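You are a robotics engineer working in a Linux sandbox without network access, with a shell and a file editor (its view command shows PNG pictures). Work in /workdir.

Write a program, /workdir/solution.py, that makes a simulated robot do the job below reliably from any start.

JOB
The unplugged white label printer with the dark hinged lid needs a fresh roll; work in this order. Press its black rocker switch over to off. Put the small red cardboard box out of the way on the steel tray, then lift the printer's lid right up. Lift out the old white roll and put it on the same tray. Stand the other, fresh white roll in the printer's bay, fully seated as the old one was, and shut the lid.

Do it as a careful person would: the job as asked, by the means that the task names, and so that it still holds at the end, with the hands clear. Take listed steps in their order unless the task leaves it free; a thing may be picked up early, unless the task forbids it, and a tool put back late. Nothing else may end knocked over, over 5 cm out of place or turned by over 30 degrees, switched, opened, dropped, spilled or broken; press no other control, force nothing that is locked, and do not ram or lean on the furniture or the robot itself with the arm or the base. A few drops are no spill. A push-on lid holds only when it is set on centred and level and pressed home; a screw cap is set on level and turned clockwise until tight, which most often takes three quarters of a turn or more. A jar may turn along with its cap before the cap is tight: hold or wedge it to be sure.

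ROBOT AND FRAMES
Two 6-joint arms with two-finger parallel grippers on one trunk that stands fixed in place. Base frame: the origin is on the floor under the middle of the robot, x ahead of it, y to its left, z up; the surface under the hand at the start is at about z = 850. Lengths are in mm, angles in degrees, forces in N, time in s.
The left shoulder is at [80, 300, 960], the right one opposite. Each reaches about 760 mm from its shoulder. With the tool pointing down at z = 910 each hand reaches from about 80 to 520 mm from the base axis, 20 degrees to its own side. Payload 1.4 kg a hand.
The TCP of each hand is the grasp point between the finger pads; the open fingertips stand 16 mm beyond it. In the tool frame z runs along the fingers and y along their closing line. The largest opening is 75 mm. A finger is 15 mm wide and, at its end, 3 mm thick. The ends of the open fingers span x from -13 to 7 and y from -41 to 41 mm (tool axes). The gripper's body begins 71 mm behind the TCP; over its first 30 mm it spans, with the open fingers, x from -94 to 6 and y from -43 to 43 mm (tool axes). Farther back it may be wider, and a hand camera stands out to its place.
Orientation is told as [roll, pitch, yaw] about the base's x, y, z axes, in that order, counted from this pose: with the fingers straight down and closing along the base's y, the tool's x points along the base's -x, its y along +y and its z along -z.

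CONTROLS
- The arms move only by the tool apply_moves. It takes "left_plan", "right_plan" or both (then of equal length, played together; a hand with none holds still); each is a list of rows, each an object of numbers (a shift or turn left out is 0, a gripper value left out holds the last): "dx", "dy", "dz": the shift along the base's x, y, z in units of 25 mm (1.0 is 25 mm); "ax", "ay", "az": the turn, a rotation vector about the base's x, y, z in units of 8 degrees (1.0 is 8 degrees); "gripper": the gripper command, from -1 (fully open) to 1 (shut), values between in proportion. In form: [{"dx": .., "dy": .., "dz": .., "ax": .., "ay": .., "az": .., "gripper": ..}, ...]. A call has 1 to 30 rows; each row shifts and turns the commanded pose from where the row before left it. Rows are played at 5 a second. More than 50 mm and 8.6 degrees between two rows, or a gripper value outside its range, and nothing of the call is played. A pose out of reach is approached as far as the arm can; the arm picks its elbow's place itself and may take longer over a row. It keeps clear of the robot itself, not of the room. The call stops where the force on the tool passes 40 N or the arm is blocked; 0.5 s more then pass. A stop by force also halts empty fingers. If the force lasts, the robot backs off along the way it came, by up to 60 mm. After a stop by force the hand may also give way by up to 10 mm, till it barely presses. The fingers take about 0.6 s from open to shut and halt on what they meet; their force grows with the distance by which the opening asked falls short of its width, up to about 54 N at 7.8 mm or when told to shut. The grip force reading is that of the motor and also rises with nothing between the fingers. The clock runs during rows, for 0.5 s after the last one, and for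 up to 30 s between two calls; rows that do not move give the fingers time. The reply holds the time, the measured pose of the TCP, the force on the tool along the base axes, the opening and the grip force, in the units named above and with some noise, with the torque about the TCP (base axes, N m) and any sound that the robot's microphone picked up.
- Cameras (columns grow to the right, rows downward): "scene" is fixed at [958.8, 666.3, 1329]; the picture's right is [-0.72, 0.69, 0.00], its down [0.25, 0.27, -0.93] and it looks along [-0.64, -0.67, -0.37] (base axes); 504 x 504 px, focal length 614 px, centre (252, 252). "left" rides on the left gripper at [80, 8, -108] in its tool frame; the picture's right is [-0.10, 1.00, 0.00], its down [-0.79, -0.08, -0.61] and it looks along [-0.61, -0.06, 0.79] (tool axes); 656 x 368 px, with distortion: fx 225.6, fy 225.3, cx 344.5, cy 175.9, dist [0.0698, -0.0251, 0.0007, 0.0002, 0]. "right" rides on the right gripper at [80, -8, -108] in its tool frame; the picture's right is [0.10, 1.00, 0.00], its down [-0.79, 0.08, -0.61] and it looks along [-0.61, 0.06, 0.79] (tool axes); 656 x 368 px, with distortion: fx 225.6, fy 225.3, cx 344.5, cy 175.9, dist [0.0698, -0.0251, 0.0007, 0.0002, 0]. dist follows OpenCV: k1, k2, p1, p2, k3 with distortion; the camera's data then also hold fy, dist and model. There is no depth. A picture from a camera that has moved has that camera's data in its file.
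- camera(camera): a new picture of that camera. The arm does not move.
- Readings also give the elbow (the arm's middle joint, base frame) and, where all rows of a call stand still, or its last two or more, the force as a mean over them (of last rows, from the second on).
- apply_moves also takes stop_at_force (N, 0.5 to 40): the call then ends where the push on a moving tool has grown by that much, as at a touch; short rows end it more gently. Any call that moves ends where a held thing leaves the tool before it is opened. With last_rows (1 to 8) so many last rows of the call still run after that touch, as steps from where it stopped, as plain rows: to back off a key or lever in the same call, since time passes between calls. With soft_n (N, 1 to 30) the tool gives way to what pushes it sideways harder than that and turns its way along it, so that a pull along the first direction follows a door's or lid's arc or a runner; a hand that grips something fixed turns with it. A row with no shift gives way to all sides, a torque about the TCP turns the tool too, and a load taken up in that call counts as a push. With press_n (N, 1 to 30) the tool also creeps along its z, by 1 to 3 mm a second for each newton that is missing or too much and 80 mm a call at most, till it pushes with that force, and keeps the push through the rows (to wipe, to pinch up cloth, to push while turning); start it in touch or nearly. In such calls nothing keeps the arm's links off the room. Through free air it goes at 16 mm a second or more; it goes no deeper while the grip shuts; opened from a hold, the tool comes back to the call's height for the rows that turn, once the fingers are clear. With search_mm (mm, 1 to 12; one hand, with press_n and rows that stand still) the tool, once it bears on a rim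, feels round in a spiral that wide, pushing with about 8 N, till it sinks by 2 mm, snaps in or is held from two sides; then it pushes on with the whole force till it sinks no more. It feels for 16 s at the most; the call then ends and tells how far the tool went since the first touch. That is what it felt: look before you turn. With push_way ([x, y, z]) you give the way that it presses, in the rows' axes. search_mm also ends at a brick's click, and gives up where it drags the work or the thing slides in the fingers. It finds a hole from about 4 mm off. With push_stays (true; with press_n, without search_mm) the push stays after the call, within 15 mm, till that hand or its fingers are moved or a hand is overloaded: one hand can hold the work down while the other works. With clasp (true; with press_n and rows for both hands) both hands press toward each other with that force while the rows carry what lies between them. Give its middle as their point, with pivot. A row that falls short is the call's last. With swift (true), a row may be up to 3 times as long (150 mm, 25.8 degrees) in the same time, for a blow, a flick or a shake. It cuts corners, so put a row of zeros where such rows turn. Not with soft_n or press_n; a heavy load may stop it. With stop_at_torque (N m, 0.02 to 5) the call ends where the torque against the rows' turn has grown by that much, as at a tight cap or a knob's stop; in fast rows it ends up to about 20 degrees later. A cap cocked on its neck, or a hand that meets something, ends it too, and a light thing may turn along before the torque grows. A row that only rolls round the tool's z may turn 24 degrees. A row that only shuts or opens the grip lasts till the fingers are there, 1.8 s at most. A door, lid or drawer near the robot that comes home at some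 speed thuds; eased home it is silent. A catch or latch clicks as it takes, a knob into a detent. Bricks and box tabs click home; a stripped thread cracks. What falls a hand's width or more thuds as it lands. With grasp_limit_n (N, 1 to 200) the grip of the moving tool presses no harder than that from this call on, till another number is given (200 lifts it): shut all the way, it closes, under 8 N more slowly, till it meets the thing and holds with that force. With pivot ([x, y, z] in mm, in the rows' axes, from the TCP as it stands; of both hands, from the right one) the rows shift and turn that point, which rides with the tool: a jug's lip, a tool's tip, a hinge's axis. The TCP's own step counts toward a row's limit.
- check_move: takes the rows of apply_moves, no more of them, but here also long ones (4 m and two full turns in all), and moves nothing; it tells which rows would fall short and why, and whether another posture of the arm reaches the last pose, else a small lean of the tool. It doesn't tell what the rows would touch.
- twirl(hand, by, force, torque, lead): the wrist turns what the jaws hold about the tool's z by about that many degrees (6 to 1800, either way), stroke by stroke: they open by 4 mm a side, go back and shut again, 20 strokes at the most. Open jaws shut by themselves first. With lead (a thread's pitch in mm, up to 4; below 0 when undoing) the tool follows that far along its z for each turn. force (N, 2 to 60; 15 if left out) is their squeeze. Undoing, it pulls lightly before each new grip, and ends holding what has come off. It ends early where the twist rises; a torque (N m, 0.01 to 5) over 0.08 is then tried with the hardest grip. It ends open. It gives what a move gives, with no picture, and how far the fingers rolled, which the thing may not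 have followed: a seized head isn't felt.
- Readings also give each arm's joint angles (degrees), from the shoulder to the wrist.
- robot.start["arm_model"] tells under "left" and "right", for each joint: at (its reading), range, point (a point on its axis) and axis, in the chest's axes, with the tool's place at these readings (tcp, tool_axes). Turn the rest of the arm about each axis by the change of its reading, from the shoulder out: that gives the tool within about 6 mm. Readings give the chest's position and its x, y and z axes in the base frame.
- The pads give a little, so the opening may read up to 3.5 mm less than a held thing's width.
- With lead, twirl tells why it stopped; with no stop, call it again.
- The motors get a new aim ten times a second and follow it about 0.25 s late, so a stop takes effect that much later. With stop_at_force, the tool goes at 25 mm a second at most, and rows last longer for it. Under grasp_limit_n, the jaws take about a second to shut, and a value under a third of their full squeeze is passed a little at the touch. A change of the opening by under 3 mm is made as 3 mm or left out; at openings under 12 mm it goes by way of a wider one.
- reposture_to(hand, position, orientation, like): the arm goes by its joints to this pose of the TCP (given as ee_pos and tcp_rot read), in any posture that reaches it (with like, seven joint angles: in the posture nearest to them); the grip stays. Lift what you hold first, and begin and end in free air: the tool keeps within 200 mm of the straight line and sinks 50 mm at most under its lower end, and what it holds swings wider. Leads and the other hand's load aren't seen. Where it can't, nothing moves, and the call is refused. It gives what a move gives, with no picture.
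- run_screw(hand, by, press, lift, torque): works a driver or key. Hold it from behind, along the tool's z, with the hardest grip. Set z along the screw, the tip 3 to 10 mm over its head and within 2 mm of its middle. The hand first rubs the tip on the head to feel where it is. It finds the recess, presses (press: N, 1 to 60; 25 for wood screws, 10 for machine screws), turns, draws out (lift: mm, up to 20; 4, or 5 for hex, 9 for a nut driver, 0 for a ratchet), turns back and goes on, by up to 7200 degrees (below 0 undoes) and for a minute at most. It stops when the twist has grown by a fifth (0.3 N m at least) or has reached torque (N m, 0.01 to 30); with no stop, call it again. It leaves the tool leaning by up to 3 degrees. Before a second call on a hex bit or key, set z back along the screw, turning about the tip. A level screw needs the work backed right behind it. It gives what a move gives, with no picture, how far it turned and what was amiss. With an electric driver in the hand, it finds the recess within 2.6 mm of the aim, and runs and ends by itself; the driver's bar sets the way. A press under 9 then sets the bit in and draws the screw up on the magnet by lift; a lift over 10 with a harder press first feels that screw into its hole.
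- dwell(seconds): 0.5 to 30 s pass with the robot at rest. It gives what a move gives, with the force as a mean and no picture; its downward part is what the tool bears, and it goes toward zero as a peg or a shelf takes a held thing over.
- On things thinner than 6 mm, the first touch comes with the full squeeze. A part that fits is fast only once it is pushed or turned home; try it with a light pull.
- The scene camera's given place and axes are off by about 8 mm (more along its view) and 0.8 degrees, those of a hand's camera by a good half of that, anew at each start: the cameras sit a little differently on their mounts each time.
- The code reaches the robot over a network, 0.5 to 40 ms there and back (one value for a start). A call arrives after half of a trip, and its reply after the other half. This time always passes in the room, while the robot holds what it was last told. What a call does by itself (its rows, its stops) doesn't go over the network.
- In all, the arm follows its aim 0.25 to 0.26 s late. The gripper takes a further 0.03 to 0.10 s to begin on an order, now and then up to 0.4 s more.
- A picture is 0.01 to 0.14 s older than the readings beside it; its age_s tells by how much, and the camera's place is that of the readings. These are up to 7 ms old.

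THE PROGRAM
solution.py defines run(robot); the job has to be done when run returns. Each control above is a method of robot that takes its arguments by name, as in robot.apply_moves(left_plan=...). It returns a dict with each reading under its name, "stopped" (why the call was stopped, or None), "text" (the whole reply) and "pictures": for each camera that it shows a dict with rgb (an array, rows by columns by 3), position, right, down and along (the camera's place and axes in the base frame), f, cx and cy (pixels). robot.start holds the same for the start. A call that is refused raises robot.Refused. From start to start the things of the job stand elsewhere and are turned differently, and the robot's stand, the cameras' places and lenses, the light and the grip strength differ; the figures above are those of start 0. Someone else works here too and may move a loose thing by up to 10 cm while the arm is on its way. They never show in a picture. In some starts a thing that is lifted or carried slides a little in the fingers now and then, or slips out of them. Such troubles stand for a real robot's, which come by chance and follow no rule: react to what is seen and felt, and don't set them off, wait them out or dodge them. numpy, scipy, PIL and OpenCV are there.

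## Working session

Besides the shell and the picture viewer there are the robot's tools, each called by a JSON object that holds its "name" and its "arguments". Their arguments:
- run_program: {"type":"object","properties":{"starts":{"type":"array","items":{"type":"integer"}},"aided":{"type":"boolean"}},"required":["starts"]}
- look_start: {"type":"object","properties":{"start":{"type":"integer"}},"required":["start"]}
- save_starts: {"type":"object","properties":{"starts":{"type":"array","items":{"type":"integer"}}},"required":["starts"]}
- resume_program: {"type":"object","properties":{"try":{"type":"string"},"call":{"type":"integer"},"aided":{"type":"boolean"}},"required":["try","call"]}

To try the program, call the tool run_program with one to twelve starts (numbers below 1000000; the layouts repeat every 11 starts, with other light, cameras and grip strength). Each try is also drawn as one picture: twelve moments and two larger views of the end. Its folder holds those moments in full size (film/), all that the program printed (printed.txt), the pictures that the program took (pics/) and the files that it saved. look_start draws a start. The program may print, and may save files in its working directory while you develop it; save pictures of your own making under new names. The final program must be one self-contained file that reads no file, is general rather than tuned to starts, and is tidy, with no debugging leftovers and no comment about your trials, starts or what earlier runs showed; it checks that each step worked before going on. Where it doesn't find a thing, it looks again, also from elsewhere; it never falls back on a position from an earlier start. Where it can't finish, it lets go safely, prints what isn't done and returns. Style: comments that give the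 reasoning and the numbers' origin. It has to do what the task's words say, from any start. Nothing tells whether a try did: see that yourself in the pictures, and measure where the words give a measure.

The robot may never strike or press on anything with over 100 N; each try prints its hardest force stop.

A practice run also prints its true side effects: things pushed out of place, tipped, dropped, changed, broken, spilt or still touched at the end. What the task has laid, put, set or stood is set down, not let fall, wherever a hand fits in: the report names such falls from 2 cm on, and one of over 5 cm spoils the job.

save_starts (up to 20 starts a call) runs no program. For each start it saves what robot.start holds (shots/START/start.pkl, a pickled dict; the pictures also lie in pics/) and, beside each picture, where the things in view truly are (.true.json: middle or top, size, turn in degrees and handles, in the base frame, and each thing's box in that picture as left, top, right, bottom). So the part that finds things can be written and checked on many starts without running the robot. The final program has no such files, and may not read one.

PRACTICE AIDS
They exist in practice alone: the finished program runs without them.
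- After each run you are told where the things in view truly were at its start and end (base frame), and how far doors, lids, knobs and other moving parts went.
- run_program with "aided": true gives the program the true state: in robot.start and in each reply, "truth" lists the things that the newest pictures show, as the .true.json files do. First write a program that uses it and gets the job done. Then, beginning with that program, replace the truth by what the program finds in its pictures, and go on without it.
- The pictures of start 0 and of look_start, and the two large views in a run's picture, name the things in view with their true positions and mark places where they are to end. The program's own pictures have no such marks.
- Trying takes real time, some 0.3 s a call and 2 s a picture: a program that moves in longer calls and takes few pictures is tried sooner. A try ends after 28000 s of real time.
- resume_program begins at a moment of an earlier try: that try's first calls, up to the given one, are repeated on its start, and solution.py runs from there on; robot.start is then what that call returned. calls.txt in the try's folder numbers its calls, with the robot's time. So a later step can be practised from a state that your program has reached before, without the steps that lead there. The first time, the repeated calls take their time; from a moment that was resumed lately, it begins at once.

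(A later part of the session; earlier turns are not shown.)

```bash
cd /workdir && sed -n 1290,1716p solution.py
```

```text
    for places, against in refuges:
        targets = places()
        for take, arm, tool in takes:
            if min(take, 0.8) - against <= best[0]:
                break
            thing.width = thing.across(tool[:3, 1])
            leave = handling(world, arm, thing, targets @ tool).max(initial=-1)
            if leave > 0:
                best = max(best, (min(take, leave, 0.8) - against, (arm, tool, places)), key=lambda pair: pair[0])
    return best[1]


def plan_press(world):
    """The arm and the tool's pose, in the panel's frame, at which the lowest
    corner of the shut fingers touches the O end of the rocker."""
    F, tools = world.printer @ PANEL, []
    for heading, tilt, roll in grid(range(-90, 91, 10), range(15, 61, 5), range(-60, 61, 15)):
        rot = F[:3, :3].T @ aimed(heading, tilt, roll)
        corners = tip_corners(rot)
        weight = np.exp(-corners[:, 2])
        touch = np.r_[weight @ corners[:, :2] / weight.sum(), corners[:, 2].min()]
        tools.append(pose(rot, ROCKER + (0, 7.5, 1) - touch))
    tools = np.array(tools)
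    tools = tools[tools[:, 2, 2] < -np.cos(np.radians(50))]   # flatter than that, the fingers would skid
    stages = np.array([F @ shift(height * Z) @ tools for height in (6, 35, 65)])
    # The rocker's state shows only to a camera that looks across it.
    eyes = tools[:, :3, 3] + tools[:, :3, :3] @ EYE + 65 * Z - ROCKER
    bonus = -0.5 * tools[:, 2, 2] + 0.5 * np.minimum(abs(eyes[:, 0]) / eyes[:, 2], 0.7)
    scores = np.array([merit(arm, stages, hand_points(0), world.obstacles()) for arm in world.arms])
    which, i = np.unravel_index((np.minimum(scores, 0.7) + 0.1 * scores + bonus).argmax(), scores.shape)
    if scores[which, i] < 0:
        raise Trouble("no hand reaches the switch")
    return world.arms[which], tools[i]


def plan_cage(world):
    """The arm and the tool's pose, in the lid's frame, that has one finger over
    the lid's tab and one under it and can follow the lid's whole arc."""
    tools = []
    for heading, tilt, roll in grid(range(0, 181, 5), (70, 75, 80, 85, 90), (90, -90)):
        rot = aimed(heading, tilt, roll)
        tip = tip_corners(rot, CAGE)
        # The tips end 4.5 mm short of the hood and 6 mm short of the tab's middle.
        x, y = -tip[:, 0].mean() - 6 * rot[0, 2], HOOD.corners[:, 1].min() - 4.5 - tip[:, 1].max()
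        tools.append(pose(rot, (x, y, TAB.corners[:, 2].mean() + 0.5 - 6 * rot[2, 2])))
    tools, P, around = np.array(tools), world.printer, world.fixed() + world.loose()
    scores = []
    for arm in world.arms:
        arc = np.array([P @ swung(angle) @ tools for angle in np.linspace(-OVERSWING, LID_OPEN + OVERSWING, 7)])
        score = merit(arm, arc, hand_points(CAGE), around)
        for lid in (P, P @ swung(LID_OPEN)):
            stages = np.array([lid @ tools @ shift(-back * Z) for back in (0, HOVER / 2, HOVER)])
            score = np.minimum(score, merit(arm, stages, hand_points(UNCAGED), around + plain([HOOD], lid)))
        # Fingers that come more from the front have more of the tab between them.
        scores.append(score + 0.3 * tools[:, 1, 2])
    which, i = np.unravel_index(np.argmax(scores), np.shape(scores))
    if scores[which][i] < 0:
        raise Trouble("no hand can follow the lid")
    return world.arms[which], tools[i]


# ---------------------------------------------------------------------------
# The job.
# ---------------------------------------------------------------------------
TRIES = 6
UPRIGHT = [(0, 0)]
# Further places to look from (x, y to the arm's own side, z, tilt), all well over the things.
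LOOKOUTS = ((430, 190, 1060, 25), (430, 400, 1020, 20), (390, 60, 1080, 35))


def jumped(a, b):
    """Whether two poses differ by more than the errors of aim explain."""
    d, w = gap(a, b)
    return norm(d) > 20 or norm(w) > 12


def rests(thing, spots, leans, tip=0):
    """A thing's poses on some spots: in each lean, tipped from it to either side, at every heading."""
    leans = [thing.resting(a, b + c) for a, b in leans for c in {-tip, tip}]
    return np.reshape([turns(spot, 10) @ lean for spot in spots for lean in leans], (-1, 4, 4))


class Job:
    def __init__(self, robot):
        self.left, self.right = self.arms = [Arm(robot, "left"), Arm(robot, "right")]
        self.box, self.old, self.fresh = things = [red_box(), label_roll("old roll"), label_roll("fresh roll")]
        self.world = World(robot, self.arms, things)
        self.seen = []    # the things in the newest picture
        self.views = []   # the pictures of the last look round

    # ----- Looking and going -----

    def look(self, arm=None):
        world = self.world
        view = world.look(arm)
        if world.known and self.box.pose is None:
            # The box is in the lid's way and the old roll under it; pictures have to bear that out.
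            self.box.expect(world.printer @ shift(0, 57, LID_TOP))
            self.old.expect(world.printer @ shift(BAY))
        self.seen = notice(world, view) if world.known else []
        return view

    def go(self, arm, goal, width=None):
        """Travels to a pose, after the other arm has made way."""
        for other in self.arms:
            if other is not arm:
                self.withdraw(other, other.aside)
        return self.move(arm, goal, width)

    def move(self, arm, goal, width=None):
        points = np.vstack([hand_points(w) for w in {arm.width, width} - {None}])
        if arm.load:
            corners = at(inv(arm.hold), arm.load.shape[0].corners)
            points = np.r_[points, np.c_[corners, np.full(len(corners), 3)]]
        return travel(arm, goal, points, self.world.obstacles(arm.load), width=width)

    def withdraw(self, arm, rest):
        if norm(gap(arm.pose, rest)[0]) > 40:
            self.move(arm, rest, None if arm.load else OPEN)   # shut fingers would be in the camera's way

    def go_home(self):
        """The hand that is farther in goes first."""
        for arm in sorted(self.arms, key=lambda arm: arm.side * at(arm.pose)[1]):
            self.withdraw(arm, arm.home)

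    def lookouts(self):
        """Yields pictures of the bench: from where the arms rest, then from elsewhere."""
        self.go_home()
        self.views = []
        for arm in (self.right, None, self.left):
            self.views.append(self.look(arm))
            yield self.views[-1]
        for (x, y, z, tilt), arm in itertools.product(LOOKOUTS, self.arms):
            self.go(arm, pose(aimed(0, tilt), (x, y * arm.side, z)))
            self.views.append(self.look(arm))
            yield self.views[-1]

    def find(self, thing):
        """Looks till the thing is seen: as and near where it was, then anyhow and anywhere."""
        if thing in self.seen or not (thing.lost or thing.askew) and any(thing in self.seen for _ in self.lookouts()):
            return
        thing.lost = True
        for _ in self.lookouts():
            T = see_fallen(self.world, self.views, thing) if len(self.views) in (3, 5, 9) else None
            if T is not None:
                thing.found(T)
                return
        raise Trouble(f"the {thing.name} is not to be seen")

    def find_tray(self):
        """A whole tray scores about 1.4, and other things up to 0.6."""
        world = self.world
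        for _ in self.lookouts():
            views = self.views[-3:]
            if len(views) == 3 and world.known:
                for view in views:
                    view.pose = view.place(world.state)
                score, T = see_tray(world, views)
                if score > 0.85:
                    world.tray = T
                    return
        raise Trouble(f"the {'tray' if world.known else 'printer'} is not to be seen")

    def survey(self):
        for arm in self.arms:
            arm.line(shift(60 * Z) @ arm.pose, 25)
        self.find_tray()

    def approach(self, arm, goal, width, shows):
        """Comes to goal(0) by way of goal(HOVER), taking new aim on the way.
        Gives up if the picture from there fails `shows`, or if the goal has jumped."""
        far = vantage(self.world, arm, goal(HOVER), width)
        if far is not None and norm(gap(arm.pose, goal(HOVER))[0]) > 60:
            self.go(arm, far, width)
            before = goal(0)
            self.look(arm)
            if jumped(before, goal(0)):
                return False
        self.go(arm, goal(HOVER), width)
        stood = arm.pose
        for back, nearer in ((HOVER, CLOSE), (CLOSE, 0)):
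            shown = shows(self.look(arm)) or back < HOVER
            if not shown or jumped(arm.pose, goal(back)):
                if back < HOVER:
                    arm.line(stood)
                return False
            if norm(gap(arm.pose, goal(back))[0]) > 4:
                arm.line(goal(back))
            arm.line(goal(nearer), 4 + nearer / 3)
        if arm.settle(goal(0)) > 4:
            arm.line(stood)
            return False
        return True

    # ----- The switch -----

    def switch_off(self):
        world = self.world
        for _ in range(TRIES):
            arm, touch = plan_press(world)

            def over(height):
                return world.printer @ PANEL @ shift(height * Z) @ touch

            if not self.approach(arm, lambda back: over(back + 7), 0, lambda view: view.anchored):
                continue
            # The rocker snaps over after 3 mm; the rest allows for the aim's error and the arm's give.
            for depth in (1, 4, 7, 10):
                arm.line(over(-depth), 4, free=False)
                clicked = "click" in arm.reply["text"]
                if clicked:
                    break
            arm.line(over(HOVER + 7))
            angle = see_rocker(world, self.look(arm)) or 0
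            if angle < (3 if clicked else -3):
                return
        raise Trouble("the switch did not go over")

    # ----- The lid -----

    def read_lid(self, view):
        """Seen from the tab, the lid's angle is good to 2 degrees; its outline then scores 0.5 or more."""
        angle, score = see_lid(self.world, view)
        if score > 0.4:
            self.world.lid = float(np.clip(angle, 0, LID_OPEN))
        return score > 0.4

    def swing_lid(self, target):
        """Leads the tab between the fingers, unclamped, so that the printer is not dragged."""
        world = self.world
        for _ in range(TRIES):
            arm, cage = plan_cage(world)

            def tool(angle, back=0.0):
                return world.printer @ swung(angle) @ cage @ shift(-back * Z)

            if not self.approach(arm, lambda back: tool(world.lid, back), UNCAGED,
                                 lambda view: self.read_lid(view) or view.anchored):
                continue
            arm.grip(CAGE)
            end = target + (OVERSWING if target else -OVERSWING)
            stops = [world.lid, (world.lid + target) / 2, 0.92 * target + 0.08 * world.lid, end]
            for a, b in zip(stops, stops[1:]):
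                # It is eased home over the last few degrees.
                arc = [tool(a + (b - a) * t) for t in pacing(abs(b - a), 0.6 if b == end else 4)]
                moved = arm.play(arm.joints(np.array(arc)), free=False)
                reached = min(np.arange(LID_OPEN + 1), key=lambda angle: norm(gap(arm.pose, tool(angle))[0]))
                world.lid = float(reached)
                if not moved or abs(reached - b) > 10:
                    break
                if b != end:
                    self.look(arm)
            arm.line(tool(world.lid), 4, free=False)
            arm.grip(UNCAGED)
            arm.line(tool(world.lid, HOVER))
            told = self.read_lid(self.look(arm)) or any(map(self.read_lid, self.lookouts()))
            if told and abs(world.lid - target) <= (5 if target else 3):
                return
        raise Trouble("the lid did not follow")

    # ----- Carrying -----

    def holds(self, arm):
        """Whether the load is still between the fingers; if not, it may have fallen anywhere."""
        if arm.load and abs(arm.width - arm.load.width) > 6:
            thing, arm.load = arm.load, None
            thing.expect(arm.pose @ inv(arm.hold), lost=True)
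            arm.grip(thing.opening)
            self.seen = []
        return arm.load is not None

    def pick(self, arm, thing, grasp):
        thing.width = thing.across(grasp[:3, 1])
        if not self.approach(arm, lambda back: backed(thing.pose @ grasp, back), thing.opening,
                             lambda view: thing in self.seen):
            return False
        arm.relax()
        arm.grip(0, grasp_limit_n=thing.squeeze)
        if abs(arm.width - thing.width) > 4:   # the pads give by up to 3.5 mm
            self.let_go(arm, thing)
            return False
        # The fingers centre it on their closing line.
        arm.load, arm.hold = thing, inv(thing.pose) @ arm.pose
        arm.hold = arm.hold @ shift(Y * at(inv(arm.hold), thing.middle)[1])
        lifted = shift(thing.lift * Z) @ arm.pose
        arm.line(lifted, 8) and arm.settle(lifted, 4)
        return self.holds(arm)

    def hang(self, arm, thing, targets, wary):
        """Brings the load over the best of the poses that targets() gives, and
        returns that pose or None. If `wary`, it makes sure that the tray has not been moved."""
        world, poses = self.world, targets()
        target = poses[handling(world, arm, thing, poses @ arm.hold).argmax()]
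        self.go(arm, shift(thing.lift * Z) @ target @ arm.hold)
        for _ in range(2):
            if not self.holds(arm):
                return None
            view = self.look(arm)
            fit = see_load(arm, view)
            if fit.match > 0.55 and fit.count > 15:
                arm.hold = inv(fit.pose) @ arm.pose
            if wary and inside(world.tray, at(target), TRAY_HALF) and not tray_stays(world, view):
                self.find_tray()
                return None
            # The picture has corrected the printer's place, and the targets with it.
            poses = targets()
            misses = [norm(d) + norm(w) / 5 for d, w in (gap(target, T) for T in poses)]
            if min(misses) > 20:
                return None
            target = poses[np.argmin(misses)]
            over = shift(thing.lift * Z) @ target @ arm.hold
            steady = norm(gap(arm.pose, over)[0]) < 8   # after a larger correction it looks again
            if arm.settle(over, 1.5) < 4 and steady:
                break
        return target if norm(gap(arm.pose, over)[0]) < 8 else None

    def put(self, arm, thing, targets):
        """Sets the load down. It lets go only where it meets the surface at about the height expected."""
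        for attempt in range(TRIES):
            target = self.hang(arm, thing, targets, wary=attempt == 0)
            above = None if target is None else arm.lower(target @ arm.hold)
            if not self.holds(arm):
                return False
            if above is None:
                continue
            # A roll that is caught on the bay's rim stays up to 21 mm high; elsewhere there is more room.
            if above < (8 if norm(at(target) - at(self.world.printer, BAY)) < 30 else 17):
                thing.expect(target)
                thing.lost = thing.askew   # it will tip or roll
                self.let_go(arm, thing)
                return True
            arm.line(shift(thing.lift * Z) @ target @ arm.hold, 8)
        raise Trouble(f"the {thing.name} finds no rest")

    def let_go(self, arm, thing):
        arm.grip(thing.opening)
        arm.load = None
        arm.play(legs(arm, [backed(arm.pose, back) for back in (CLOSE, HOVER)], 12))
        self.look(arm)

    def bring(self, thing, places, refuges, arrived):
        """Finds, takes and sets down a thing, till pictures show that it has arrived."""
        world, set_down = self.world, False
        for _ in range(2 * TRIES):
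            self.find(thing)
            if set_down and arrived():
                return
            # Where a thing can wait for the other hand or a new grasp.
            stop = (0, 57, LID_TOP) if world.lid < 10 else BAY if thing is self.old else None
            plan = not thing.askew and plan_move(world, thing, places, stop) or plan_rescue(world, thing, refuges())
            if not plan:
                break
            arm, grasp, targets = plan
            set_down = self.pick(arm, thing, grasp) and self.put(arm, thing, targets)
        if thing.lost or not arrived():
            raise Trouble(f"no hand gets the {thing.name} where it belongs")

    def to_tray(self, thing):
        world = self.world

        def places(leans=UPRIGHT, tip=0):
            """Spots 55 mm or more inside the tray's walls, and clear of what lies there."""
            spots = at(world.tray, grid((-34, 0, 34), (-72, -45, 45, 72), (TRAY_FLOOR,)))
            for other in world.things:
                if other is not thing and other.pose is not None:
                    spots = spots[norm(spots - at(other.pose, other.middle), axis=1) > 75]
            return rests(thing, spots, leans, tip)

        def refuges():
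            """What has fallen is better left flat or upright, but may lie on its side, and may tip onto that."""
            side = grid((-90, 90), (0, 180)) if thing is self.box else [(0, -90), (0, 90)]
            return [(partial(places, leans, tip), against + tip / 150)
                    for leans, against in ((UPRIGHT, 0), ([(0, 180)], 0.05), (side, 0.3)) for tip in (0, 15, 30)]

        self.bring(thing, places, refuges, lambda: inside(world.tray, at(thing.pose, thing.middle), TRAY_HALF - 8))

    def to_bay(self, roll):
        world = self.world

        def refuges():
            """A fallen roll is stood up on the bench first. It rights itself from a lean
            of under 50 degrees; if no hand can turn it that far, it is laid down handier."""
            spots = free_spots(world, self.views, at(roll.pose))
            stands = [(partial(rests, roll, spots, UPRIGHT, tip), tip / 100) for tip in (0, 14, 28)]
            lying = rests(roll, spots, [(0, -90)])
            handy = np.max([handling(world, arm, roll, lying @ roll.grasp(-40)) for arm in self.arms], 0) > 0.5
            spins = turns(0 * Z, 180) @ np.array([about(Y * lean, roll.middle) for lean in (0, -15, 15)])[:, None]
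            return stands + [(lambda: (lying[handy][:, None, None] @ spins).reshape(-1, 4, 4), 0.7)]

        def seated():
            return not roll.askew and (abs(at(inv(world.printer), at(roll.pose)) - BAY) < (12, 12, 5)).all()

        self.bring(roll, lambda: world.printer @ turns(BAY, 5), refuges, seated)

    def give_up(self):
        """Sets down whatever is held, right where it is, and clears the hands."""
        for arm in self.arms:
            if arm.load:
                for _ in range(8):
                    if arm.lower(shift(-20 * Z) @ arm.pose) > -12:
                        break
                arm.load.expect(arm.pose @ inv(arm.hold))
                self.let_go(arm, arm.load)
        self.go_home()


def run(robot):
    job = Job(robot)
    steps = [("find the printer and the tray", job.survey),
             ("switch the printer off", job.switch_off),
             ("put the box on the tray", lambda: job.to_tray(job.box)),
             ("lift the lid", lambda: job.swing_lid(LID_OPEN)),
             ("put the old roll on the tray", lambda: job.to_tray(job.old)),
             ("stand the fresh roll in the bay", lambda: job.to_bay(job.fresh)),
             ("shut the lid", lambda: job.swing_lid(0)),
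             ("clear the hands", job.go_home)]
    for done, (_, step) in enumerate(steps):
        try:
            step()
        except Exception as trouble:   # whatever has stopped it, a load is set down
            print(f"Stopped: {trouble}. Not done: " + "; ".join(name for name, _ in steps[done:]) + ".")
            try:
                job.give_up()
            except (Trouble, robot.Refused) as trouble:
                print(f"The hands stay where they are: {trouble}.")
            return
    print("Done: the printer is off and shut, with the fresh roll in it.")
```

{"name": "run_program", "arguments": {"starts": [550000,551112,552224,553336,554448,555560,556672,557784,558896,560008,561120,777001], "aided": false}}

```text
start 550000: the program ran to its end; ended at 300 s after 163 calls; force stops 0; side effects: none; picture: runs/022_start550000/film.png
truly, at the start (base frame, mm): label printer power switch middle [562.0, -127.0, 888.0], turned to 7.0 degrees (shut -7.0, open 7.0); spare parts box middle [513.0, 5.0, 984.0], turned 111.0 degrees; steel tray middle [501.0, 279.0, 862.0], turned -175.0 degrees; label printer lid middle [520.0, 13.0, 959.0], turned to -0.0 degrees (shut 0.0, open 100.0); label roll middle [514.0, 12.0, 932.0], turned 157.0 degrees; label roll middle [515.0, -196.0, 873.0], turned -174.0 degrees; label roll bay top [520.0, 15.0, 909.0], turned 0.0 degrees; label printer print key middle [528.0, -133.0, 882.0], slid to -0.0 (shut 0.0, open 3.0); label printer middle [520.0, -40.0, 890.0], turned 0.0 degrees; label printer cord middle [544.0, 108.0, 890.0]; green-capped vial middle [706.0, -328.0, 869.0], turned -99.0 degrees; yellow-capped vial middle [706.0, -356.0, 869.0], turned -86.0 degrees; red vial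 rack middle [720.0, -300.0, 858.0], turned -90.0 degrees; label drawer middle [674.0, -240.0, 721.0], slid to 0.0 (shut 0.0, open 458.0); crimp-top vial middle [706.0, -128.0, 869.0], turned -90.0 degrees; white-capped microtube middle [706.0, -478.0, 873.0], turned -103.0 degrees
truly, at the end (base frame, mm): label printer power switch middle [562.0, -127.0, 888.0], turned to -7.0 degrees (shut -7.0, open 7.0); spare parts box middle [505.0, 207.0, 861.0], turned 169.0 degrees; steel tray middle [501.0, 279.0, 862.0], turned -175.0 degrees; label printer lid middle [520.0, 13.0, 959.0], turned to -0.0 degrees (shut 0.0, open 100.0); label roll middle [526.0, 333.0, 875.0], turned 157.0 degrees; label roll bay top [520.0, 15.0, 909.0], turned 0.0 degrees; label printer print key middle [528.0, -133.0, 882.0], slid to -0.0 (shut 0.0, open 3.0); label printer cord middle [544.0, 108.0, 890.0]; label printer middle [520.0, -40.0, 890.0], turned 0.0 degrees; label printer plug middle [620.0, 110.0, 872.0], turned -89.0 degrees; green-capped vial middle [706.0, -300.0, 869.0], turned -94.0 degrees; green-capped vial middle [706.0, -272.0, 869.0], turned -81.0 degrees; green-capped vial middle [706.0, -328.0, 869.0], turned -99.0 degrees; green-capped vial middle [706.0, -244.0, 869.0], turned -105.0 degrees; yellow-capped vial middle [706.0, -356.0, 869.0], turned -86.0 degrees; tablet dish middle [705.0, 380.0, 857.0], turned -90.0 degrees
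truly, parts that move: label printer power switch turns from -7 (shut) to 7 (open) degrees: 7 at the start, -7 to 7 on the way, -7 at the end; label printer lid turns from 0 (shut) to 100 (open) degrees: -0 at the start, -0 to 100 on the way, -0 at the end; label printer print key slides from 0 (shut) to 3 (open) mm: -0 at the start, -0 to -0 on the way, -0 at the end; label drawer slides from 0 (shut) to 458 (open) mm: 0 at the start, 0 to 0 on the way, 0 at the end; vial drawer slides from 0 (shut) to 458 (open) mm: 0 at the start, 0 to 0 on the way, 0 at the end; analytical balance tare button slides from 0 (shut) to 2 (open) mm: -0 at the start, -0 to -0 on the way, -0 at the end; filter drawer slides from 0 (shut) to 458 (open) mm: 0 at the start, 0 to 0 on the way, 0 at the end
Done: the printer is off and shut, with the fresh roll in it.

start 551112: the program ran to its end; ended at 417 s after 213 calls; force stops 0; side effects: none; picture: runs/022_start551112/film.png
truly, at the start (base frame, mm): label printer power switch middle [512.0, -177.0, 888.0], turned to 7.0 degrees (shut -7.0, open 7.0); spare parts box middle [469.0, -27.0, 984.0], turned 59.0 degrees; steel tray middle [476.0, 253.0, 862.0], turned -15.0 degrees; label printer lid middle [470.0, -37.0, 959.0], turned to -0.0 degrees (shut 0.0, open 100.0); label roll middle [470.0, -35.0, 932.0], turned 0.0 degrees; label roll middle [582.0, -305.0, 873.0], turned -97.0 degrees; label roll bay top [470.0, -35.0, 909.0], turned 0.0 degrees; label printer print key middle [478.0, -183.0, 882.0], slid to -0.0 (shut 0.0, open 3.0); label printer middle [470.0, -90.0, 890.0], turned 0.0 degrees; green-capped vial middle [656.0, -294.0, 869.0], turned -105.0 degrees; green-capped vial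 middle [656.0, -322.0, 869.0], turned -81.0 degrees; green-capped vial middle [656.0, -350.0, 869.0], turned -94.0 degrees; green-capped vial middle [656.0, -378.0, 869.0], turned -99.0 degrees; red vial rack middle [670.0, -350.0, 858.0], turned -90.0 degrees; label drawer middle [624.0, -290.0, 721.0], slid to 0.0 (shut 0.0, open 458.0); yellow-capped vial middle [656.0, -406.0, 869.0], turned -86.0 degrees
truly, at the end (base frame, mm): label printer power switch middle [512.0, -177.0, 888.0], turned to -7.0 degrees (shut -7.0, open 7.0); spare parts box middle [460.0, 189.0, 861.0], turned 51.0 degrees; steel tray middle [476.0, 253.0, 862.0], turned -15.0 degrees; label printer lid middle [470.0, -37.0, 959.0], turned to -0.0 degrees (shut 0.0, open 100.0); label roll middle [485.0, 298.0, 875.0], turned -5.0 degrees; label roll bay top [470.0, -35.0, 909.0], turned 0.0 degrees; label printer print key middle [478.0, -183.0, 882.0], slid to -0.0 (shut 0.0, open 3.0); label printer middle [470.0, -90.0, 890.0], turned 0.0 degrees; label printer cord middle [494.0, 58.0, 890.0]; green-capped vial middle [656.0, -294.0, 869.0], turned -105.0 degrees; green-capped vial middle [656.0, -322.0, 869.0], turned -81.0 degrees; green-capped vial middle [656.0, -350.0, 869.0], turned -94.0 degrees; tablet dish middle [655.0, 330.0, 857.0], turned -90.0 degrees; green-capped vial middle [656.0, -378.0, 869.0], turned -99.0 degrees; label printer plug middle [570.0, 60.0, 872.0], turned -89.0 degrees; yellow-capped vial middle [656.0, -406.0, 869.0], turned -86.0 degrees
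truly, parts that move: label printer power switch turns from -7 (shut) to 7 (open) degrees: 7 at the start, -7 to 7 on the way, -7 at the end; label printer lid turns from 0 (shut) to 100 (open) degrees: -0 at the start, -0 to 100 on the way, -0 at the end; label printer print key slides from 0 (shut) to 3 (open) mm: -0 at the start, -0 to -0 on the way, -0 at the end; label drawer slides from 0 (shut) to 458 (open) mm: 0 at the start, 0 to 0 on the way, 0 at the end; vial drawer slides from 0 (shut) to 458 (open) mm: 0 at the start, 0 to 0 on the way, 0 at the end; filter drawer slides from 0 (shut) to 458 (open) mm: 0 at the start, 0 to 0 on the way, 0 at the end; analytical balance tare button slides from 0 (shut) to 2 (open) mm: -0 at the start, -0 to -0 on the way, -0 at the end
Done: the printer is off and shut, with the fresh roll in it.

start 552224: the program ran to its end; ended at 294 s after 155 calls; force stops 0; side effects: none; picture: runs/022_start552224/film.png
truly, at the start (base frame, mm): label printer power switch middle [562.0, -227.0, 888.0], turned to 7.0 degrees (shut -7.0, open 7.0); spare parts box middle [504.0, -96.0, 984.0], turned 23.0 degrees; steel tray middle [468.0, 160.0, 862.0], turned 179.0 degrees; label printer lid middle [520.0, -87.0, 959.0], turned to -0.0 degrees (shut 0.0, open 100.0); label roll middle [593.0, -299.0, 873.0], turned 176.0 degrees; label roll bay top [520.0, -85.0, 909.0], turned 0.0 degrees; label printer print key middle [528.0, -233.0, 882.0], slid to -0.0 (shut 0.0, open 3.0); label printer middle [520.0, -140.0, 890.0], turned 0.0 degrees; green-capped vial middle [706.0, -344.0, 869.0], turned -105.0 degrees; tablet dish middle [705.0, 280.0, 857.0], turned -90.0 degrees; green-capped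 vial middle [706.0, -372.0, 869.0], turned -81.0 degrees; crimp-top vial middle [706.0, -228.0, 869.0], turned -90.0 degrees; label drawer middle [674.0, -340.0, 721.0], slid to 0.0 (shut 0.0, open 458.0); green-capped vial middle [706.0, -400.0, 869.0], turned -94.0 degrees; crimp-top vial middle [706.0, -200.0, 869.0], turned -90.0 degrees; label printer cord middle [544.0, 8.0, 890.0]
truly, at the end (base frame, mm): label printer power switch middle [562.0, -227.0, 888.0], turned to -7.0 degrees (shut -7.0, open 7.0); spare parts box middle [436.0, 96.0, 861.0], turned 50.0 degrees; steel tray middle [468.0, 160.0, 862.0], turned 179.0 degrees; label printer lid middle [520.0, -87.0, 959.0], turned to -0.0 degrees (shut 0.0, open 100.0); label roll middle [437.0, 210.0, 875.0], turned -84.0 degrees; label roll middle [523.0, -85.0, 932.0], turned -159.0 degrees; label roll bay top [520.0, -85.0, 909.0], turned 0.0 degrees; label printer print key middle [528.0, -233.0, 882.0], slid to -0.0 (shut 0.0, open 3.0); label printer middle [520.0, -140.0, 890.0], turned 0.0 degrees; label printer cord middle [544.0, 8.0, 890.0]; green-capped vial middle [706.0, -344.0, 869.0], turned -105.0 degrees; tablet dish middle [705.0, 280.0, 857.0], turned -90.0 degrees; crimp-top vial middle [706.0, -228.0, 869.0], turned -90.0 degrees; green-capped vial middle [706.0, -372.0, 869.0], turned -81.0 degrees; crimp-top vial middle [706.0, -200.0, 869.0], turned -90.0 degrees; green-capped vial middle [706.0, -400.0, 869.0], turned -94.0 degrees
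truly, parts that move: label printer power switch turns from -7 (shut) to 7 (open) degrees: 7 at the start, -7 to 7 on the way, -7 at the end; label printer lid turns from 0 (shut) to 100 (open) degrees: -0 at the start, -0 to 100 on the way, -0 at the end; label printer print key slides from 0 (shut) to 3 (open) mm: -0 at the start, -0 to -0 on the way, -0 at the end; label drawer slides from 0 (shut) to 458 (open) mm: 0 at the start, 0 to 0 on the way, 0 at the end; vial drawer slides from 0 (shut) to 458 (open) mm: 0 at the start, 0 to 0 on the way, 0 at the end; analytical balance tare button slides from 0 (shut) to 2 (open) mm: -0 at the start, -0 to -0 on the way, -0 at the end; filter drawer slides from 0 (shut) to 458 (open) mm: 0 at the start, 0 to 0 on the way, 0 at the end
Done: the printer is off and shut, with the fresh roll in it.

start 553336: the program ran to its end; ended at 297 s after 157 calls; force stops 0; side effects: none; picture: runs/022_start553336/film.png
truly, at the start (base frame, mm): label printer power switch middle [562.0, -177.0, 888.0], turned to 7.0 degrees (shut -7.0, open 7.0); spare parts box middle [530.0, -28.0, 984.0], turned -41.0 degrees; steel tray middle [509.0, 250.0, 862.0], turned 153.0 degrees; label printer lid middle [520.0, -37.0, 959.0], turned to -0.0 degrees (shut 0.0, open 100.0); label roll middle [557.0, -283.0, 873.0], turned -164.0 degrees; label roll bay top [520.0, -35.0, 909.0], turned 0.0 degrees; label printer print key middle [528.0, -183.0, 882.0], slid to -0.0 (shut 0.0, open 3.0); label printer middle [520.0, -90.0, 890.0], turned 0.0 degrees; label printer cord middle [544.0, 59.0, 888.0]; green-capped vial middle [706.0, -294.0, 869.0], turned -105.0 degrees; green-capped vial middle [706.0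, -322.0, 869.0], turned -81.0 degrees; tablet dish middle [705.0, 330.0, 857.0], turned -90.0 degrees; green-capped vial middle [706.0, -350.0, 869.0], turned -94.0 degrees; green-capped vial middle [706.0, -378.0, 869.0], turned -99.0 degrees; label drawer middle [674.0, -290.0, 721.0], slid to 0.0 (shut 0.0, open 458.0); vial drawer middle [674.0, 270.0, 721.0], slid to 0.0 (shut 0.0, open 458.0)
truly, at the end (base frame, mm): label printer power switch middle [562.0, -177.0, 888.0], turned to -7.0 degrees (shut -7.0, open 7.0); spare parts box middle [467.0, 226.0, 861.0], turned -11.0 degrees; steel tray middle [509.0, 250.0, 862.0], turned 153.0 degrees; label printer lid middle [520.0, -37.0, 959.0], turned to -0.0 degrees (shut 0.0, open 100.0); label roll middle [519.0, 331.0, 875.0], turned -6.0 degrees; label roll bay top [520.0, -35.0, 909.0], turned 0.0 degrees; label printer print key middle [528.0, -183.0, 882.0], slid to -0.0 (shut 0.0, open 3.0); label printer middle [520.0, -90.0, 890.0], turned 0.0 degrees; label printer cord middle [544.0, 59.0, 888.0]; green-capped vial middle [706.0, -294.0, 869.0], turned -105.0 degrees; green-capped vial middle [706.0, -322.0, 869.0], turned -81.0 degrees; label printer plug middle [620.0, 60.0, 872.0], turned -89.0 degrees; green-capped vial middle [706.0, -350.0, 869.0], turned -94.0 degrees; tablet dish middle [705.0, 330.0, 857.0], turned -90.0 degrees; green-capped vial middle [706.0, -378.0, 869.0], turned -99.0 degrees; yellow-capped vial middle [706.0, -406.0, 869.0], turned -86.0 degrees
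truly, parts that move: label printer power switch turns from -7 (shut) to 7 (open) degrees: 7 at the start, -7 to 7 on the way, -7 at the end; label printer lid turns from 0 (shut) to 100 (open) degrees: -0 at the start, -0 to 100 on the way, -0 at the end; label printer print key slides from 0 (shut) to 3 (open) mm: -0 at the start, -0 to -0 on the way, -0 at the end; label drawer slides from 0 (shut) to 458 (open) mm: 0 at the start, 0 to 0 on the way, 0 at the end; vial drawer slides from 0 (shut) to 458 (open) mm: 0 at the start, 0 to 0 on the way, 0 at the end; filter drawer slides from 0 (shut) to 458 (open) mm: 0 at the start, 0 to 0 on the way, 0 at the end; analytical balance tare button slides from 0 (shut) to 2 (open) mm: -0 at the start, -0 to -0 on the way, -0 at the end
Done: the printer is off and shut, with the fresh roll in it.

start 554448: the program ran to its end; ended at 311 s after 163 calls; force stops 0; side effects: none; picture: runs/022_start554448/film.png
truly, at the start (base frame, mm): label printer power switch middle [562.0, -227.0, 888.0], turned to 7.0 degrees (shut -7.0, open 7.0); spare parts box middle [543.0, -100.0, 984.0], turned -106.0 degrees; steel tray middle [520.0, 180.0, 862.0], turned 0.0 degrees; label printer lid middle [520.0, -87.0, 959.0], turned to -0.0 degrees (shut 0.0, open 100.0); label roll middle [577.0, -334.0, 873.0], turned 75.0 degrees; label roll bay top [520.0, -85.0, 909.0], turned 0.0 degrees; label printer print key middle [528.0, -233.0, 882.0], slid to -0.0 (shut 0.0, open 3.0); label printer middle [520.0, -140.0, 890.0], turned 0.0 degrees; green-capped vial middle [706.0, -344.0, 869.0], turned -105.0 degrees; crimp-top vial middle [706.0, -228.0, 869.0], turned -90.0 degrees; label printer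 cord middle [544.0, 9.0, 889.0]; label drawer middle [674.0, -340.0, 721.0], slid to 0.0 (shut 0.0, open 458.0); crimp-top vial middle [706.0, -200.0, 869.0], turned -90.0 degrees; vial drawer middle [674.0, 220.0, 721.0], slid to 0.0 (shut 0.0, open 458.0); crimp-top vial middle [706.0, -172.0, 869.0], turned -90.0 degrees; red vial rack middle [720.0, -400.0, 858.0], turned -90.0 degrees
truly, at the end (base frame, mm): label printer power switch middle [562.0, -227.0, 888.0], turned to -7.0 degrees (shut -7.0, open 7.0); spare parts box middle [483.0, 109.0, 861.0], turned -140.0 degrees; steel tray middle [520.0, 180.0, 862.0], turned 0.0 degrees; label printer lid middle [520.0, -87.0, 959.0], turned to -0.0 degrees (shut 0.0, open 100.0); label roll middle [486.0, 223.0, 875.0], turned -164.0 degrees; label roll middle [522.0, -84.0, 932.0], turned 115.0 degrees; label printer print key middle [528.0, -233.0, 882.0], slid to -0.0 (shut 0.0, open 3.0); label printer middle [520.0, -140.0, 890.0], turned 0.0 degrees; label printer cord middle [544.0, 9.0, 889.0]; green-capped vial middle [706.0, -344.0, 869.0], turned -105.0 degrees; tablet dish middle [705.0, 280.0, 857.0], turned -90.0 degrees; green-capped vial middle [706.0, -372.0, 869.0], turned -81.0 degrees; crimp-top vial middle [706.0, -228.0, 869.0], turned -90.0 degrees; green-capped vial middle [706.0, -400.0, 869.0], turned -94.0 degrees; crimp-top vial middle [706.0, -200.0, 869.0], turned -90.0 degrees; green-capped vial middle [706.0, -428.0, 869.0], turned -99.0 degrees
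truly, parts that move: label printer power switch turns from -7 (shut) to 7 (open) degrees: 7 at the start, -7 to 7 on the way, -7 at the end; label printer lid turns from 0 (shut) to 100 (open) degrees: -0 at the start, -0 to 100 on the way, -0 at the end; label printer print key slides from 0 (shut) to 3 (open) mm: -0 at the start, -0 to -0 on the way, -0 at the end; label drawer slides from 0 (shut) to 458 (open) mm: 0 at the start, 0 to 0 on the way, 0 at the end; vial drawer slides from 0 (shut) to 458 (open) mm: 0 at the start, 0 to 0 on the way, 0 at the end; filter drawer slides from 0 (shut) to 458 (open) mm: 0 at the start, 0 to 0 on the way, 0 at the end; analytical balance tare button slides from 0 (shut) to 2 (open) mm: -0 at the start, -0 to -0 on the way, -0 at the end
Done: the printer is off and shut, with the fresh roll in it.

start 555560: the program ran to its end; ended at 285 s after 151 calls; force stops 0; side effects: none; picture: runs/022_start555560/film.png
truly, at the start (base frame, mm): label printer power switch middle [562.0, -227.0, 888.0], turned to 7.0 degrees (shut -7.0, open 7.0); spare parts box middle [520.0, -73.0, 984.0], turned 33.0 degrees; steel tray middle [502.0, 179.0, 862.0], turned 95.0 degrees; label printer lid middle [520.0, -87.0, 959.0], turned to -0.0 degrees (shut 0.0, open 100.0); label roll middle [567.0, -328.0, 873.0], turned -156.0 degrees; label roll bay top [520.0, -85.0, 909.0], turned 0.0 degrees; label printer print key middle [528.0, -233.0, 882.0], slid to -0.0 (shut 0.0, open 3.0); label printer middle [520.0, -140.0, 890.0], turned 0.0 degrees; crimp-top vial middle [706.0, -228.0, 869.0], turned -90.0 degrees; label drawer middle [674.0, -340.0, 721.0], slid to 0.0 (shut 0.0, open 458.0);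 crimp-top vial middle [706.0, -200.0, 869.0], turned -90.0 degrees; crimp-top vial middle [706.0, -172.0, 869.0], turned -90.0 degrees; black vial rack middle [720.0, -200.0, 858.0], turned -90.0 degrees; label printer cord middle [544.0, 8.0, 890.0]; label printer plug middle [620.0, 10.0, 872.0], turned -89.0 degrees; tablet middle [698.0, 292.0, 857.0], turned 53.0 degrees
truly, at the end (base frame, mm): label printer power switch middle [562.0, -227.0, 888.0], turned to -7.0 degrees (shut -7.0, open 7.0); spare parts box middle [440.0, 142.0, 861.0], turned 50.0 degrees; steel tray middle [502.0, 179.0, 862.0], turned 95.0 degrees; label printer lid middle [520.0, -87.0, 959.0], turned to -0.0 degrees (shut 0.0, open 100.0); label roll middle [550.0, 153.0, 875.0], turned -33.0 degrees; label roll bay top [520.0, -85.0, 909.0], turned 0.0 degrees; label printer print key middle [528.0, -233.0, 882.0], slid to -0.0 (shut 0.0, open 3.0); label printer middle [520.0, -140.0, 890.0], turned 0.0 degrees; label printer cord middle [544.0, 8.0, 890.0]; tablet middle [698.0, 292.0, 857.0], turned 53.0 degrees; tablet middle [698.0, 266.0, 857.0], turned -46.0 degrees; green-capped vial middle [706.0, -344.0, 869.0], turned -105.0 degrees; tablet dish middle [705.0, 280.0, 857.0], turned -90.0 degrees; green-capped vial middle [706.0, -372.0, 869.0], turned -81.0 degrees; crimp-top vial middle [706.0, -228.0, 869.0], turned -90.0 degrees; tablet middle [712.0, 279.0, 857.0], turned 36.0 degrees
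truly, parts that move: label printer power switch turns from -7 (shut) to 7 (open) degrees: 7 at the start, -7 to 7 on the way, -7 at the end; label printer lid turns from 0 (shut) to 100 (open) degrees: -0 at the start, -0 to 100 on the way, -0 at the end; label printer print key slides from 0 (shut) to 3 (open) mm: -0 at the start, -0 to -0 on the way, -0 at the end; label drawer slides from 0 (shut) to 458 (open) mm: 0 at the start, 0 to 0 on the way, 0 at the end; vial drawer slides from 0 (shut) to 458 (open) mm: 0 at the start, 0 to 0 on the way, 0 at the end
Done: the printer is off and shut, with the fresh roll in it.

start 556672: the program ran to its end; ended at 312 s after 178 calls; force stops 0; side effects: none; picture: runs/022_start556672/film.png
truly, at the start (base frame, mm): label printer power switch middle [612.0, -177.0, 888.0], turned to 7.0 degrees (shut -7.0, open 7.0); spare parts box middle [582.0, -20.0, 984.0], turned -46.0 degrees; steel tray middle [555.0, 207.0, 862.0], turned -92.0 degrees; label printer lid middle [570.0, -37.0, 959.0], turned to -0.0 degrees (shut 0.0, open 100.0); label roll middle [586.0, -273.0, 873.0], turned 126.0 degrees; label roll bay top [570.0, -35.0, 909.0], turned 0.0 degrees; label printer print key middle [578.0, -183.0, 882.0], slid to -0.0 (shut 0.0, open 3.0); label printer middle [570.0, -90.0, 890.0], turned 0.0 degrees; label printer cord middle [594.0, 58.0, 890.0]; tablet middle [748.0, 316.0, 857.0], turned -46.0 degrees; tablet middle [748.0, 342.0, 857.0], turned 53.0 degrees; tablet dish middle [755.0, 330.0, 857.0], turned -90.0 degrees; label printer plug middle [670.0, 60.0, 872.0], turned -89.0 degrees; vial drawer middle [724.0, 270.0, 721.0], slid to 0.0 (shut 0.0, open 458.0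); tablet middle [762.0, 329.0, 857.0], turned 36.0 degrees; label drawer middle [724.0, -290.0, 721.0], slid to 0.0 (shut 0.0, open 458.0)
truly, at the end (base frame, mm): label printer power switch middle [612.0, -177.0, 888.0], turned to -7.0 degrees (shut -7.0, open 7.0); spare parts box middle [631.0, 208.0, 861.0], turned -10.0 degrees; steel tray middle [555.0, 207.0, 862.0], turned -92.0 degrees; label printer lid middle [570.0, -37.0, 959.0], turned to -0.0 degrees (shut 0.0, open 100.0); label roll middle [481.0, 174.0, 875.0], turned 18.0 degrees; label roll bay top [570.0, -35.0, 909.0], turned 0.0 degrees; label printer print key middle [578.0, -183.0, 882.0], slid to -0.0 (shut 0.0, open 3.0); label printer middle [570.0, -90.0, 890.0], turned 0.0 degrees; label printer cord middle [594.0, 58.0, 890.0]; label printer plug middle [670.0, 60.0, 872.0], turned -89.0 degrees; tablet middle [748.0, 316.0, 857.0], turned -46.0 degrees; tablet middle [748.0, 342.0, 857.0], turned 53.0 degrees; green-capped vial middle [756.0, -294.0, 869.0], turned -105.0 degrees; green-capped vial middle [756.0, -322.0, 869.0], turned -81.0 degrees; green-capped vial middle [756.0, -350.0, 869.0], turned -94.0 degrees; tablet dish middle [755.0, 330.0, 857.0], turned -90.0 degrees
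truly, parts that move: label printer power switch turns from -7 (shut) to 7 (open) degrees: 7 at the start, -7 to 7 on the way, -7 at the end; label printer lid turns from 0 (shut) to 100 (open) degrees: -0 at the start, -0 to 100 on the way, -0 at the end; label printer print key slides from 0 (shut) to 3 (open) mm: -0 at the start, -0 to -0 on the way, -0 at the end; vial drawer slides from 0 (shut) to 458 (open) mm: 0 at the start, 0 to 0 on the way, 0 at the end; label drawer slides from 0 (shut) to 458 (open) mm: 0 at the start, 0 to 0 on the way, 0 at the end
Done: the printer is off and shut, with the fresh roll in it.

start 557784: the program ran to its end; ended at 317 s after 164 calls; force stops 0; side effects: none; picture: runs/022_start557784/film.png
truly, at the start (base frame, mm): label printer power switch middle [512.0, -127.0, 888.0], turned to 7.0 degrees (shut -7.0, open 7.0); spare parts box middle [485.0, 26.0, 984.0], turned -107.0 degrees; steel tray middle [453.0, 266.0, 862.0], turned 89.0 degrees; label printer lid middle [470.0, 13.0, 959.0], turned to -0.0 degrees (shut 0.0, open 100.0); label roll middle [474.0, 23.0, 932.0], turned 114.0 degrees; label roll middle [538.0, -268.0, 873.0], turned 122.0 degrees; label roll bay top [470.0, 15.0, 909.0], turned 0.0 degrees; label printer print key middle [478.0, -133.0, 882.0], slid to -0.0 (shut 0.0, open 3.0); label printer cord middle [494.0, 108.0, 890.0]; label printer plug middle [570.0, 110.0, 872.0], turned -89.0 degrees; green-capped vial middle [656.0, -272.0, 869.0], turned -81.0 degrees; green-capped vial middle [656.0, -244.0, 869.0], turned -105.0 degrees; tablet dish middle [655.0, 380.0, 857.0], turned -90.0 degrees; red vial rack middle [670.0, -300.0, 858.0], turned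 -90.0 degrees; weighing dish middle [670.0, 260.0, 857.0], turned -90.0 degrees; label printer middle [470.0, -40.0, 890.0], turned 0.0 degrees
truly, at the end (base frame, mm): label printer power switch middle [512.0, -127.0, 888.0], turned to -7.0 degrees (shut -7.0, open 7.0); spare parts box middle [384.0, 242.0, 861.0], turned -119.0 degrees; steel tray middle [453.0, 266.0, 862.0], turned 89.0 degrees; label printer lid middle [470.0, 13.0, 959.0], turned to -0.0 degrees (shut 0.0, open 100.0); label roll middle [504.0, 302.0, 875.0], turned 84.0 degrees; label roll bay top [470.0, 15.0, 909.0], turned 0.0 degrees; label printer print key middle [478.0, -133.0, 882.0], slid to -0.0 (shut 0.0, open 3.0); label printer cord middle [494.0, 108.0, 890.0]; label printer middle [470.0, -40.0, 890.0], turned 0.0 degrees; label printer plug middle [570.0, 110.0, 872.0], turned -89.0 degrees; green-capped vial middle [656.0, -300.0, 869.0], turned -94.0 degrees; green-capped vial middle [656.0, -272.0, 869.0], turned -81.0 degrees; green-capped vial middle [656.0, -328.0, 869.0], turned -99.0 degrees; green-capped vial middle [656.0, -244.0, 869.0], turned -105.0 degrees; yellow-capped vial middle [656.0, -356.0, 869.0], turned -86.0 degrees; red vial rack middle [670.0, -300.0, 858.0], turned -90.0 degrees
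truly, parts that move: label printer power switch turns from -7 (shut) to 7 (open) degrees: 7 at the start, -7 to 7 on the way, -7 at the end; label printer lid turns from 0 (shut) to 100 (open) degrees: -0 at the start, -0 to 100 on the way, -0 at the end; label printer print key slides from 0 (shut) to 3 (open) mm: -0 at the start, -0 to -0 on the way, -0 at the end; label drawer slides from 0 (shut) to 458 (open) mm: 0 at the start, 0 to 0 on the way, 0 at the end; vial drawer slides from 0 (shut) to 458 (open) mm: 0 at the start, 0 to 0 on the way, 0 at the end; filter drawer slides from 0 (shut) to 458 (open) mm: 0 at the start, 0 to 0 on the way, 0 at the end; analytical balance tare button slides from 0 (shut) to 2 (open) mm: -0 at the start, -0 to -0 on the way, -0 at the end
Done: the printer is off and shut, with the fresh roll in it.

start 558896: the program ran to its end; ended at 356 s after 185 calls; force stops 0; side effects: none; picture: runs/022_start558896/film.png
truly, at the start (base frame, mm): label printer power switch middle [512.0, -127.0, 888.0], turned to 7.0 degrees (shut -7.0, open 7.0); spare parts box middle [454.0, 10.0, 984.0], turned -114.0 degrees; steel tray middle [482.0, 298.0, 862.0], turned -166.0 degrees; label printer lid middle [470.0, 13.0, 959.0], turned to -0.0 degrees (shut 0.0, open 100.0); label roll middle [474.0, 19.0, 932.0], turned -114.0 degrees; label roll middle [555.0, -195.0, 873.0], turned -86.0 degrees; label roll bay top [470.0, 15.0, 909.0], turned 0.0 degrees; label printer print key middle [478.0, -133.0, 882.0], slid to -0.0 (shut 0.0, open 3.0); green-capped vial middle [656.0, -244.0, 869.0], turned -105.0 degrees; label printer cord middle [494.0, 108.0, 890.0]; red vial rack middle [670.0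, -300.0, 858.0], turned -90.0 degrees; label printer middle [470.0, -40.0, 890.0], turned 0.0 degrees; label drawer middle [624.0, -240.0, 721.0], slid to 0.0 (shut 0.0, open 458.0); crimp-top vial middle [656.0, -128.0, 869.0], turned -90.0 degrees; white-capped microtube middle [656.0, -478.0, 873.0], turned -103.0 degrees; label printer plug middle [570.0, 110.0, 872.0], turned -89.0 degrees
truly, at the end (base frame, mm): label printer power switch middle [512.0, -127.0, 888.0], turned to -7.0 degrees (shut -7.0, open 7.0); spare parts box middle [470.0, 366.0, 861.0], turned -171.0 degrees; steel tray middle [482.0, 298.0, 862.0], turned -167.0 degrees; label printer lid middle [470.0, 13.0, 959.0], turned to -0.0 degrees (shut 0.0, open 100.0); label roll middle [472.0, 219.0, 875.0], turned -149.0 degrees; label roll bay top [470.0, 15.0, 909.0], turned 0.0 degrees; label printer print key middle [478.0, -133.0, 882.0], slid to -0.0 (shut 0.0, open 3.0); label printer cord middle [494.0, 108.0, 890.0]; label printer plug middle [570.0, 110.0, 872.0], turned -89.0 degrees; label printer middle [470.0, -40.0, 890.0], turned 0.0 degrees; green-capped vial middle [656.0, -300.0, 869.0], turned -94.0 degrees; green-capped vial middle [656.0, -272.0, 869.0], turned -81.0 degrees; green-capped vial middle [656.0, -328.0, 869.0], turned -99.0 degrees; green-capped vial middle [656.0, -244.0, 869.0], turned -105.0 degrees; yellow-capped vial middle [656.0, -356.0, 869.0], turned -86.0 degrees; tablet middle [648.0, 366.0, 857.0], turned -46.0 degrees
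truly, parts that move: label printer power switch turns from -7 (shut) to 7 (open) degrees: 7 at the start, -7 to 7 on the way, -7 at the end; label printer lid turns from 0 (shut) to 100 (open) degrees: -0 at the start, -0 to 100 on the way, -0 at the end; label printer print key slides from 0 (shut) to 3 (open) mm: -0 at the start, -0 to -0 on the way, -0 at the end; label drawer slides from 0 (shut) to 458 (open) mm: 0 at the start, 0 to 0 on the way, 0 at the end; vial drawer slides from 0 (shut) to 458 (open) mm: 0 at the start, 0 to 0 on the way, 0 at the end; analytical balance tare button slides from 0 (shut) to 2 (open) mm: -0 at the start, -0 to -0 on the way, -0 at the end; filter drawer slides from 0 (shut) to 458 (open) mm: 0 at the start, 0 to 0 on the way, 0 at the end
Done: the printer is off and shut, with the fresh roll in it.

start 560008: the program ran to its end; ended at 300 s after 160 calls; force stops 0; side effects: none; picture: runs/022_start560008/film.png
truly, at the start (base frame, mm): label printer power switch middle [562.0, -177.0, 888.0], turned to 7.0 degrees (shut -7.0, open 7.0); spare parts box middle [542.0, -30.0, 984.0], turned -71.0 degrees; steel tray middle [520.0, 230.0, 862.0], turned 0.0 degrees; label printer lid middle [520.0, -37.0, 959.0], turned to -0.0 degrees (shut 0.0, open 100.0); label roll middle [615.0, -343.0, 873.0], turned 175.0 degrees; label roll bay top [520.0, -35.0, 909.0], turned 0.0 degrees; label printer print key middle [528.0, -183.0, 882.0], slid to -0.0 (shut 0.0, open 3.0); label printer middle [520.0, -90.0, 890.0], turned 0.0 degrees; label printer cord middle [544.0, 59.0, 889.0]; green-capped vial middle [706.0, -294.0, 869.0], turned -105.0 degrees; tablet dish middle [705.0, 330.0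, 857.0], turned -90.0 degrees; green-capped vial middle [706.0, -322.0, 869.0], turned -81.0 degrees; green-capped vial middle [706.0, -350.0, 869.0], turned -94.0 degrees; green-capped vial middle [706.0, -378.0, 869.0], turned -99.0 degrees; label drawer middle [674.0, -290.0, 721.0], slid to 0.0 (shut 0.0, open 458.0); vial drawer middle [674.0, 270.0, 721.0], slid to 0.0 (shut 0.0, open 458.0)
truly, at the end (base frame, mm): label printer power switch middle [562.0, -177.0, 888.0], turned to -7.0 degrees (shut -7.0, open 7.0); spare parts box middle [527.0, 301.0, 861.0], turned 0.0 degrees; steel tray middle [520.0, 230.0, 862.0], turned 0.0 degrees; label printer lid middle [520.0, -37.0, 959.0], turned to -0.0 degrees (shut 0.0, open 100.0); label roll middle [493.0, 188.0, 875.0], turned -79.0 degrees; label roll bay top [520.0, -35.0, 909.0], turned 0.0 degrees; label printer print key middle [528.0, -183.0, 882.0], slid to -0.0 (shut 0.0, open 3.0); label printer middle [520.0, -90.0, 890.0], turned 0.0 degrees; label printer cord middle [544.0, 59.0, 889.0]; green-capped vial middle [706.0, -294.0, 869.0], turned -105.0 degrees; green-capped vial middle [706.0, -322.0, 869.0], turned -81.0 degrees; label printer plug middle [620.0, 60.0, 872.0], turned -89.0 degrees; green-capped vial middle [706.0, -350.0, 869.0], turned -94.0 degrees; green-capped vial middle [706.0, -378.0, 869.0], turned -99.0 degrees; tablet dish middle [705.0, 330.0, 857.0], turned -90.0 degrees; yellow-capped vial middle [706.0, -406.0, 869.0], turned -86.0 degrees
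truly, parts that move: label printer power switch turns from -7 (shut) to 7 (open) degrees: 7 at the start, -7 to 7 on the way, -7 at the end; label printer lid turns from 0 (shut) to 100 (open) degrees: -0 at the start, -0 to 100 on the way, -0 at the end; label printer print key slides from 0 (shut) to 3 (open) mm: -0 at the start, -0 to -0 on the way, -0 at the end; label drawer slides from 0 (shut) to 458 (open) mm: 0 at the start, 0 to 0 on the way, 0 at the end; vial drawer slides from 0 (shut) to 458 (open) mm: 0 at the start, 0 to 0 on the way, 0 at the end; analytical balance tare button slides from 0 (shut) to 2 (open) mm: -0 at the start, -0 to -0 on the way, -0 at the end; filter drawer slides from 0 (shut) to 458 (open) mm: 0 at the start, 0 to 0 on the way, 0 at the end
Done: the printer is off and shut, with the fresh roll in it.

start 561120: the program ran to its end; ended at 351 s after 185 calls; force stops 0; side effects: none; picture: runs/022_start561120/film.png
truly, at the start (base frame, mm): label printer power switch middle [562.0, -127.0, 888.0], turned to 7.0 degrees (shut -7.0, open 7.0); spare parts box middle [530.0, 16.0, 984.0], turned 82.0 degrees; steel tray middle [482.0, 305.0, 862.0], turned 1.0 degrees; label printer lid middle [520.0, 13.0, 959.0], turned to -0.0 degrees (shut 0.0, open 100.0); label roll middle [637.0, -174.0, 873.0], turned 178.0 degrees; label roll bay top [520.0, 15.0, 909.0], turned 0.0 degrees; label printer print key middle [528.0, -133.0, 882.0], slid to -0.0 (shut 0.0, open 3.0); label printer middle [520.0, -40.0, 890.0], turned 0.0 degrees; label printer cord middle [544.0, 108.0, 890.0]; yellow-capped vial middle [706.0, -356.0, 869.0], turned -86.0 degrees; green-capped vial middle [706.0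, -244.0, 869.0], turned -105.0 degrees; red vial rack middle [720.0, -300.0, 858.0], turned -90.0 degrees; label drawer middle [674.0, -240.0, 721.0], slid to 0.0 (shut 0.0, open 458.0); crimp-top vial middle [706.0, -128.0, 869.0], turned -90.0 degrees; white-capped microtube middle [706.0, -478.0, 873.0], turned -103.0 degrees; label printer plug middle [620.0, 110.0, 872.0], turned -89.0 degrees
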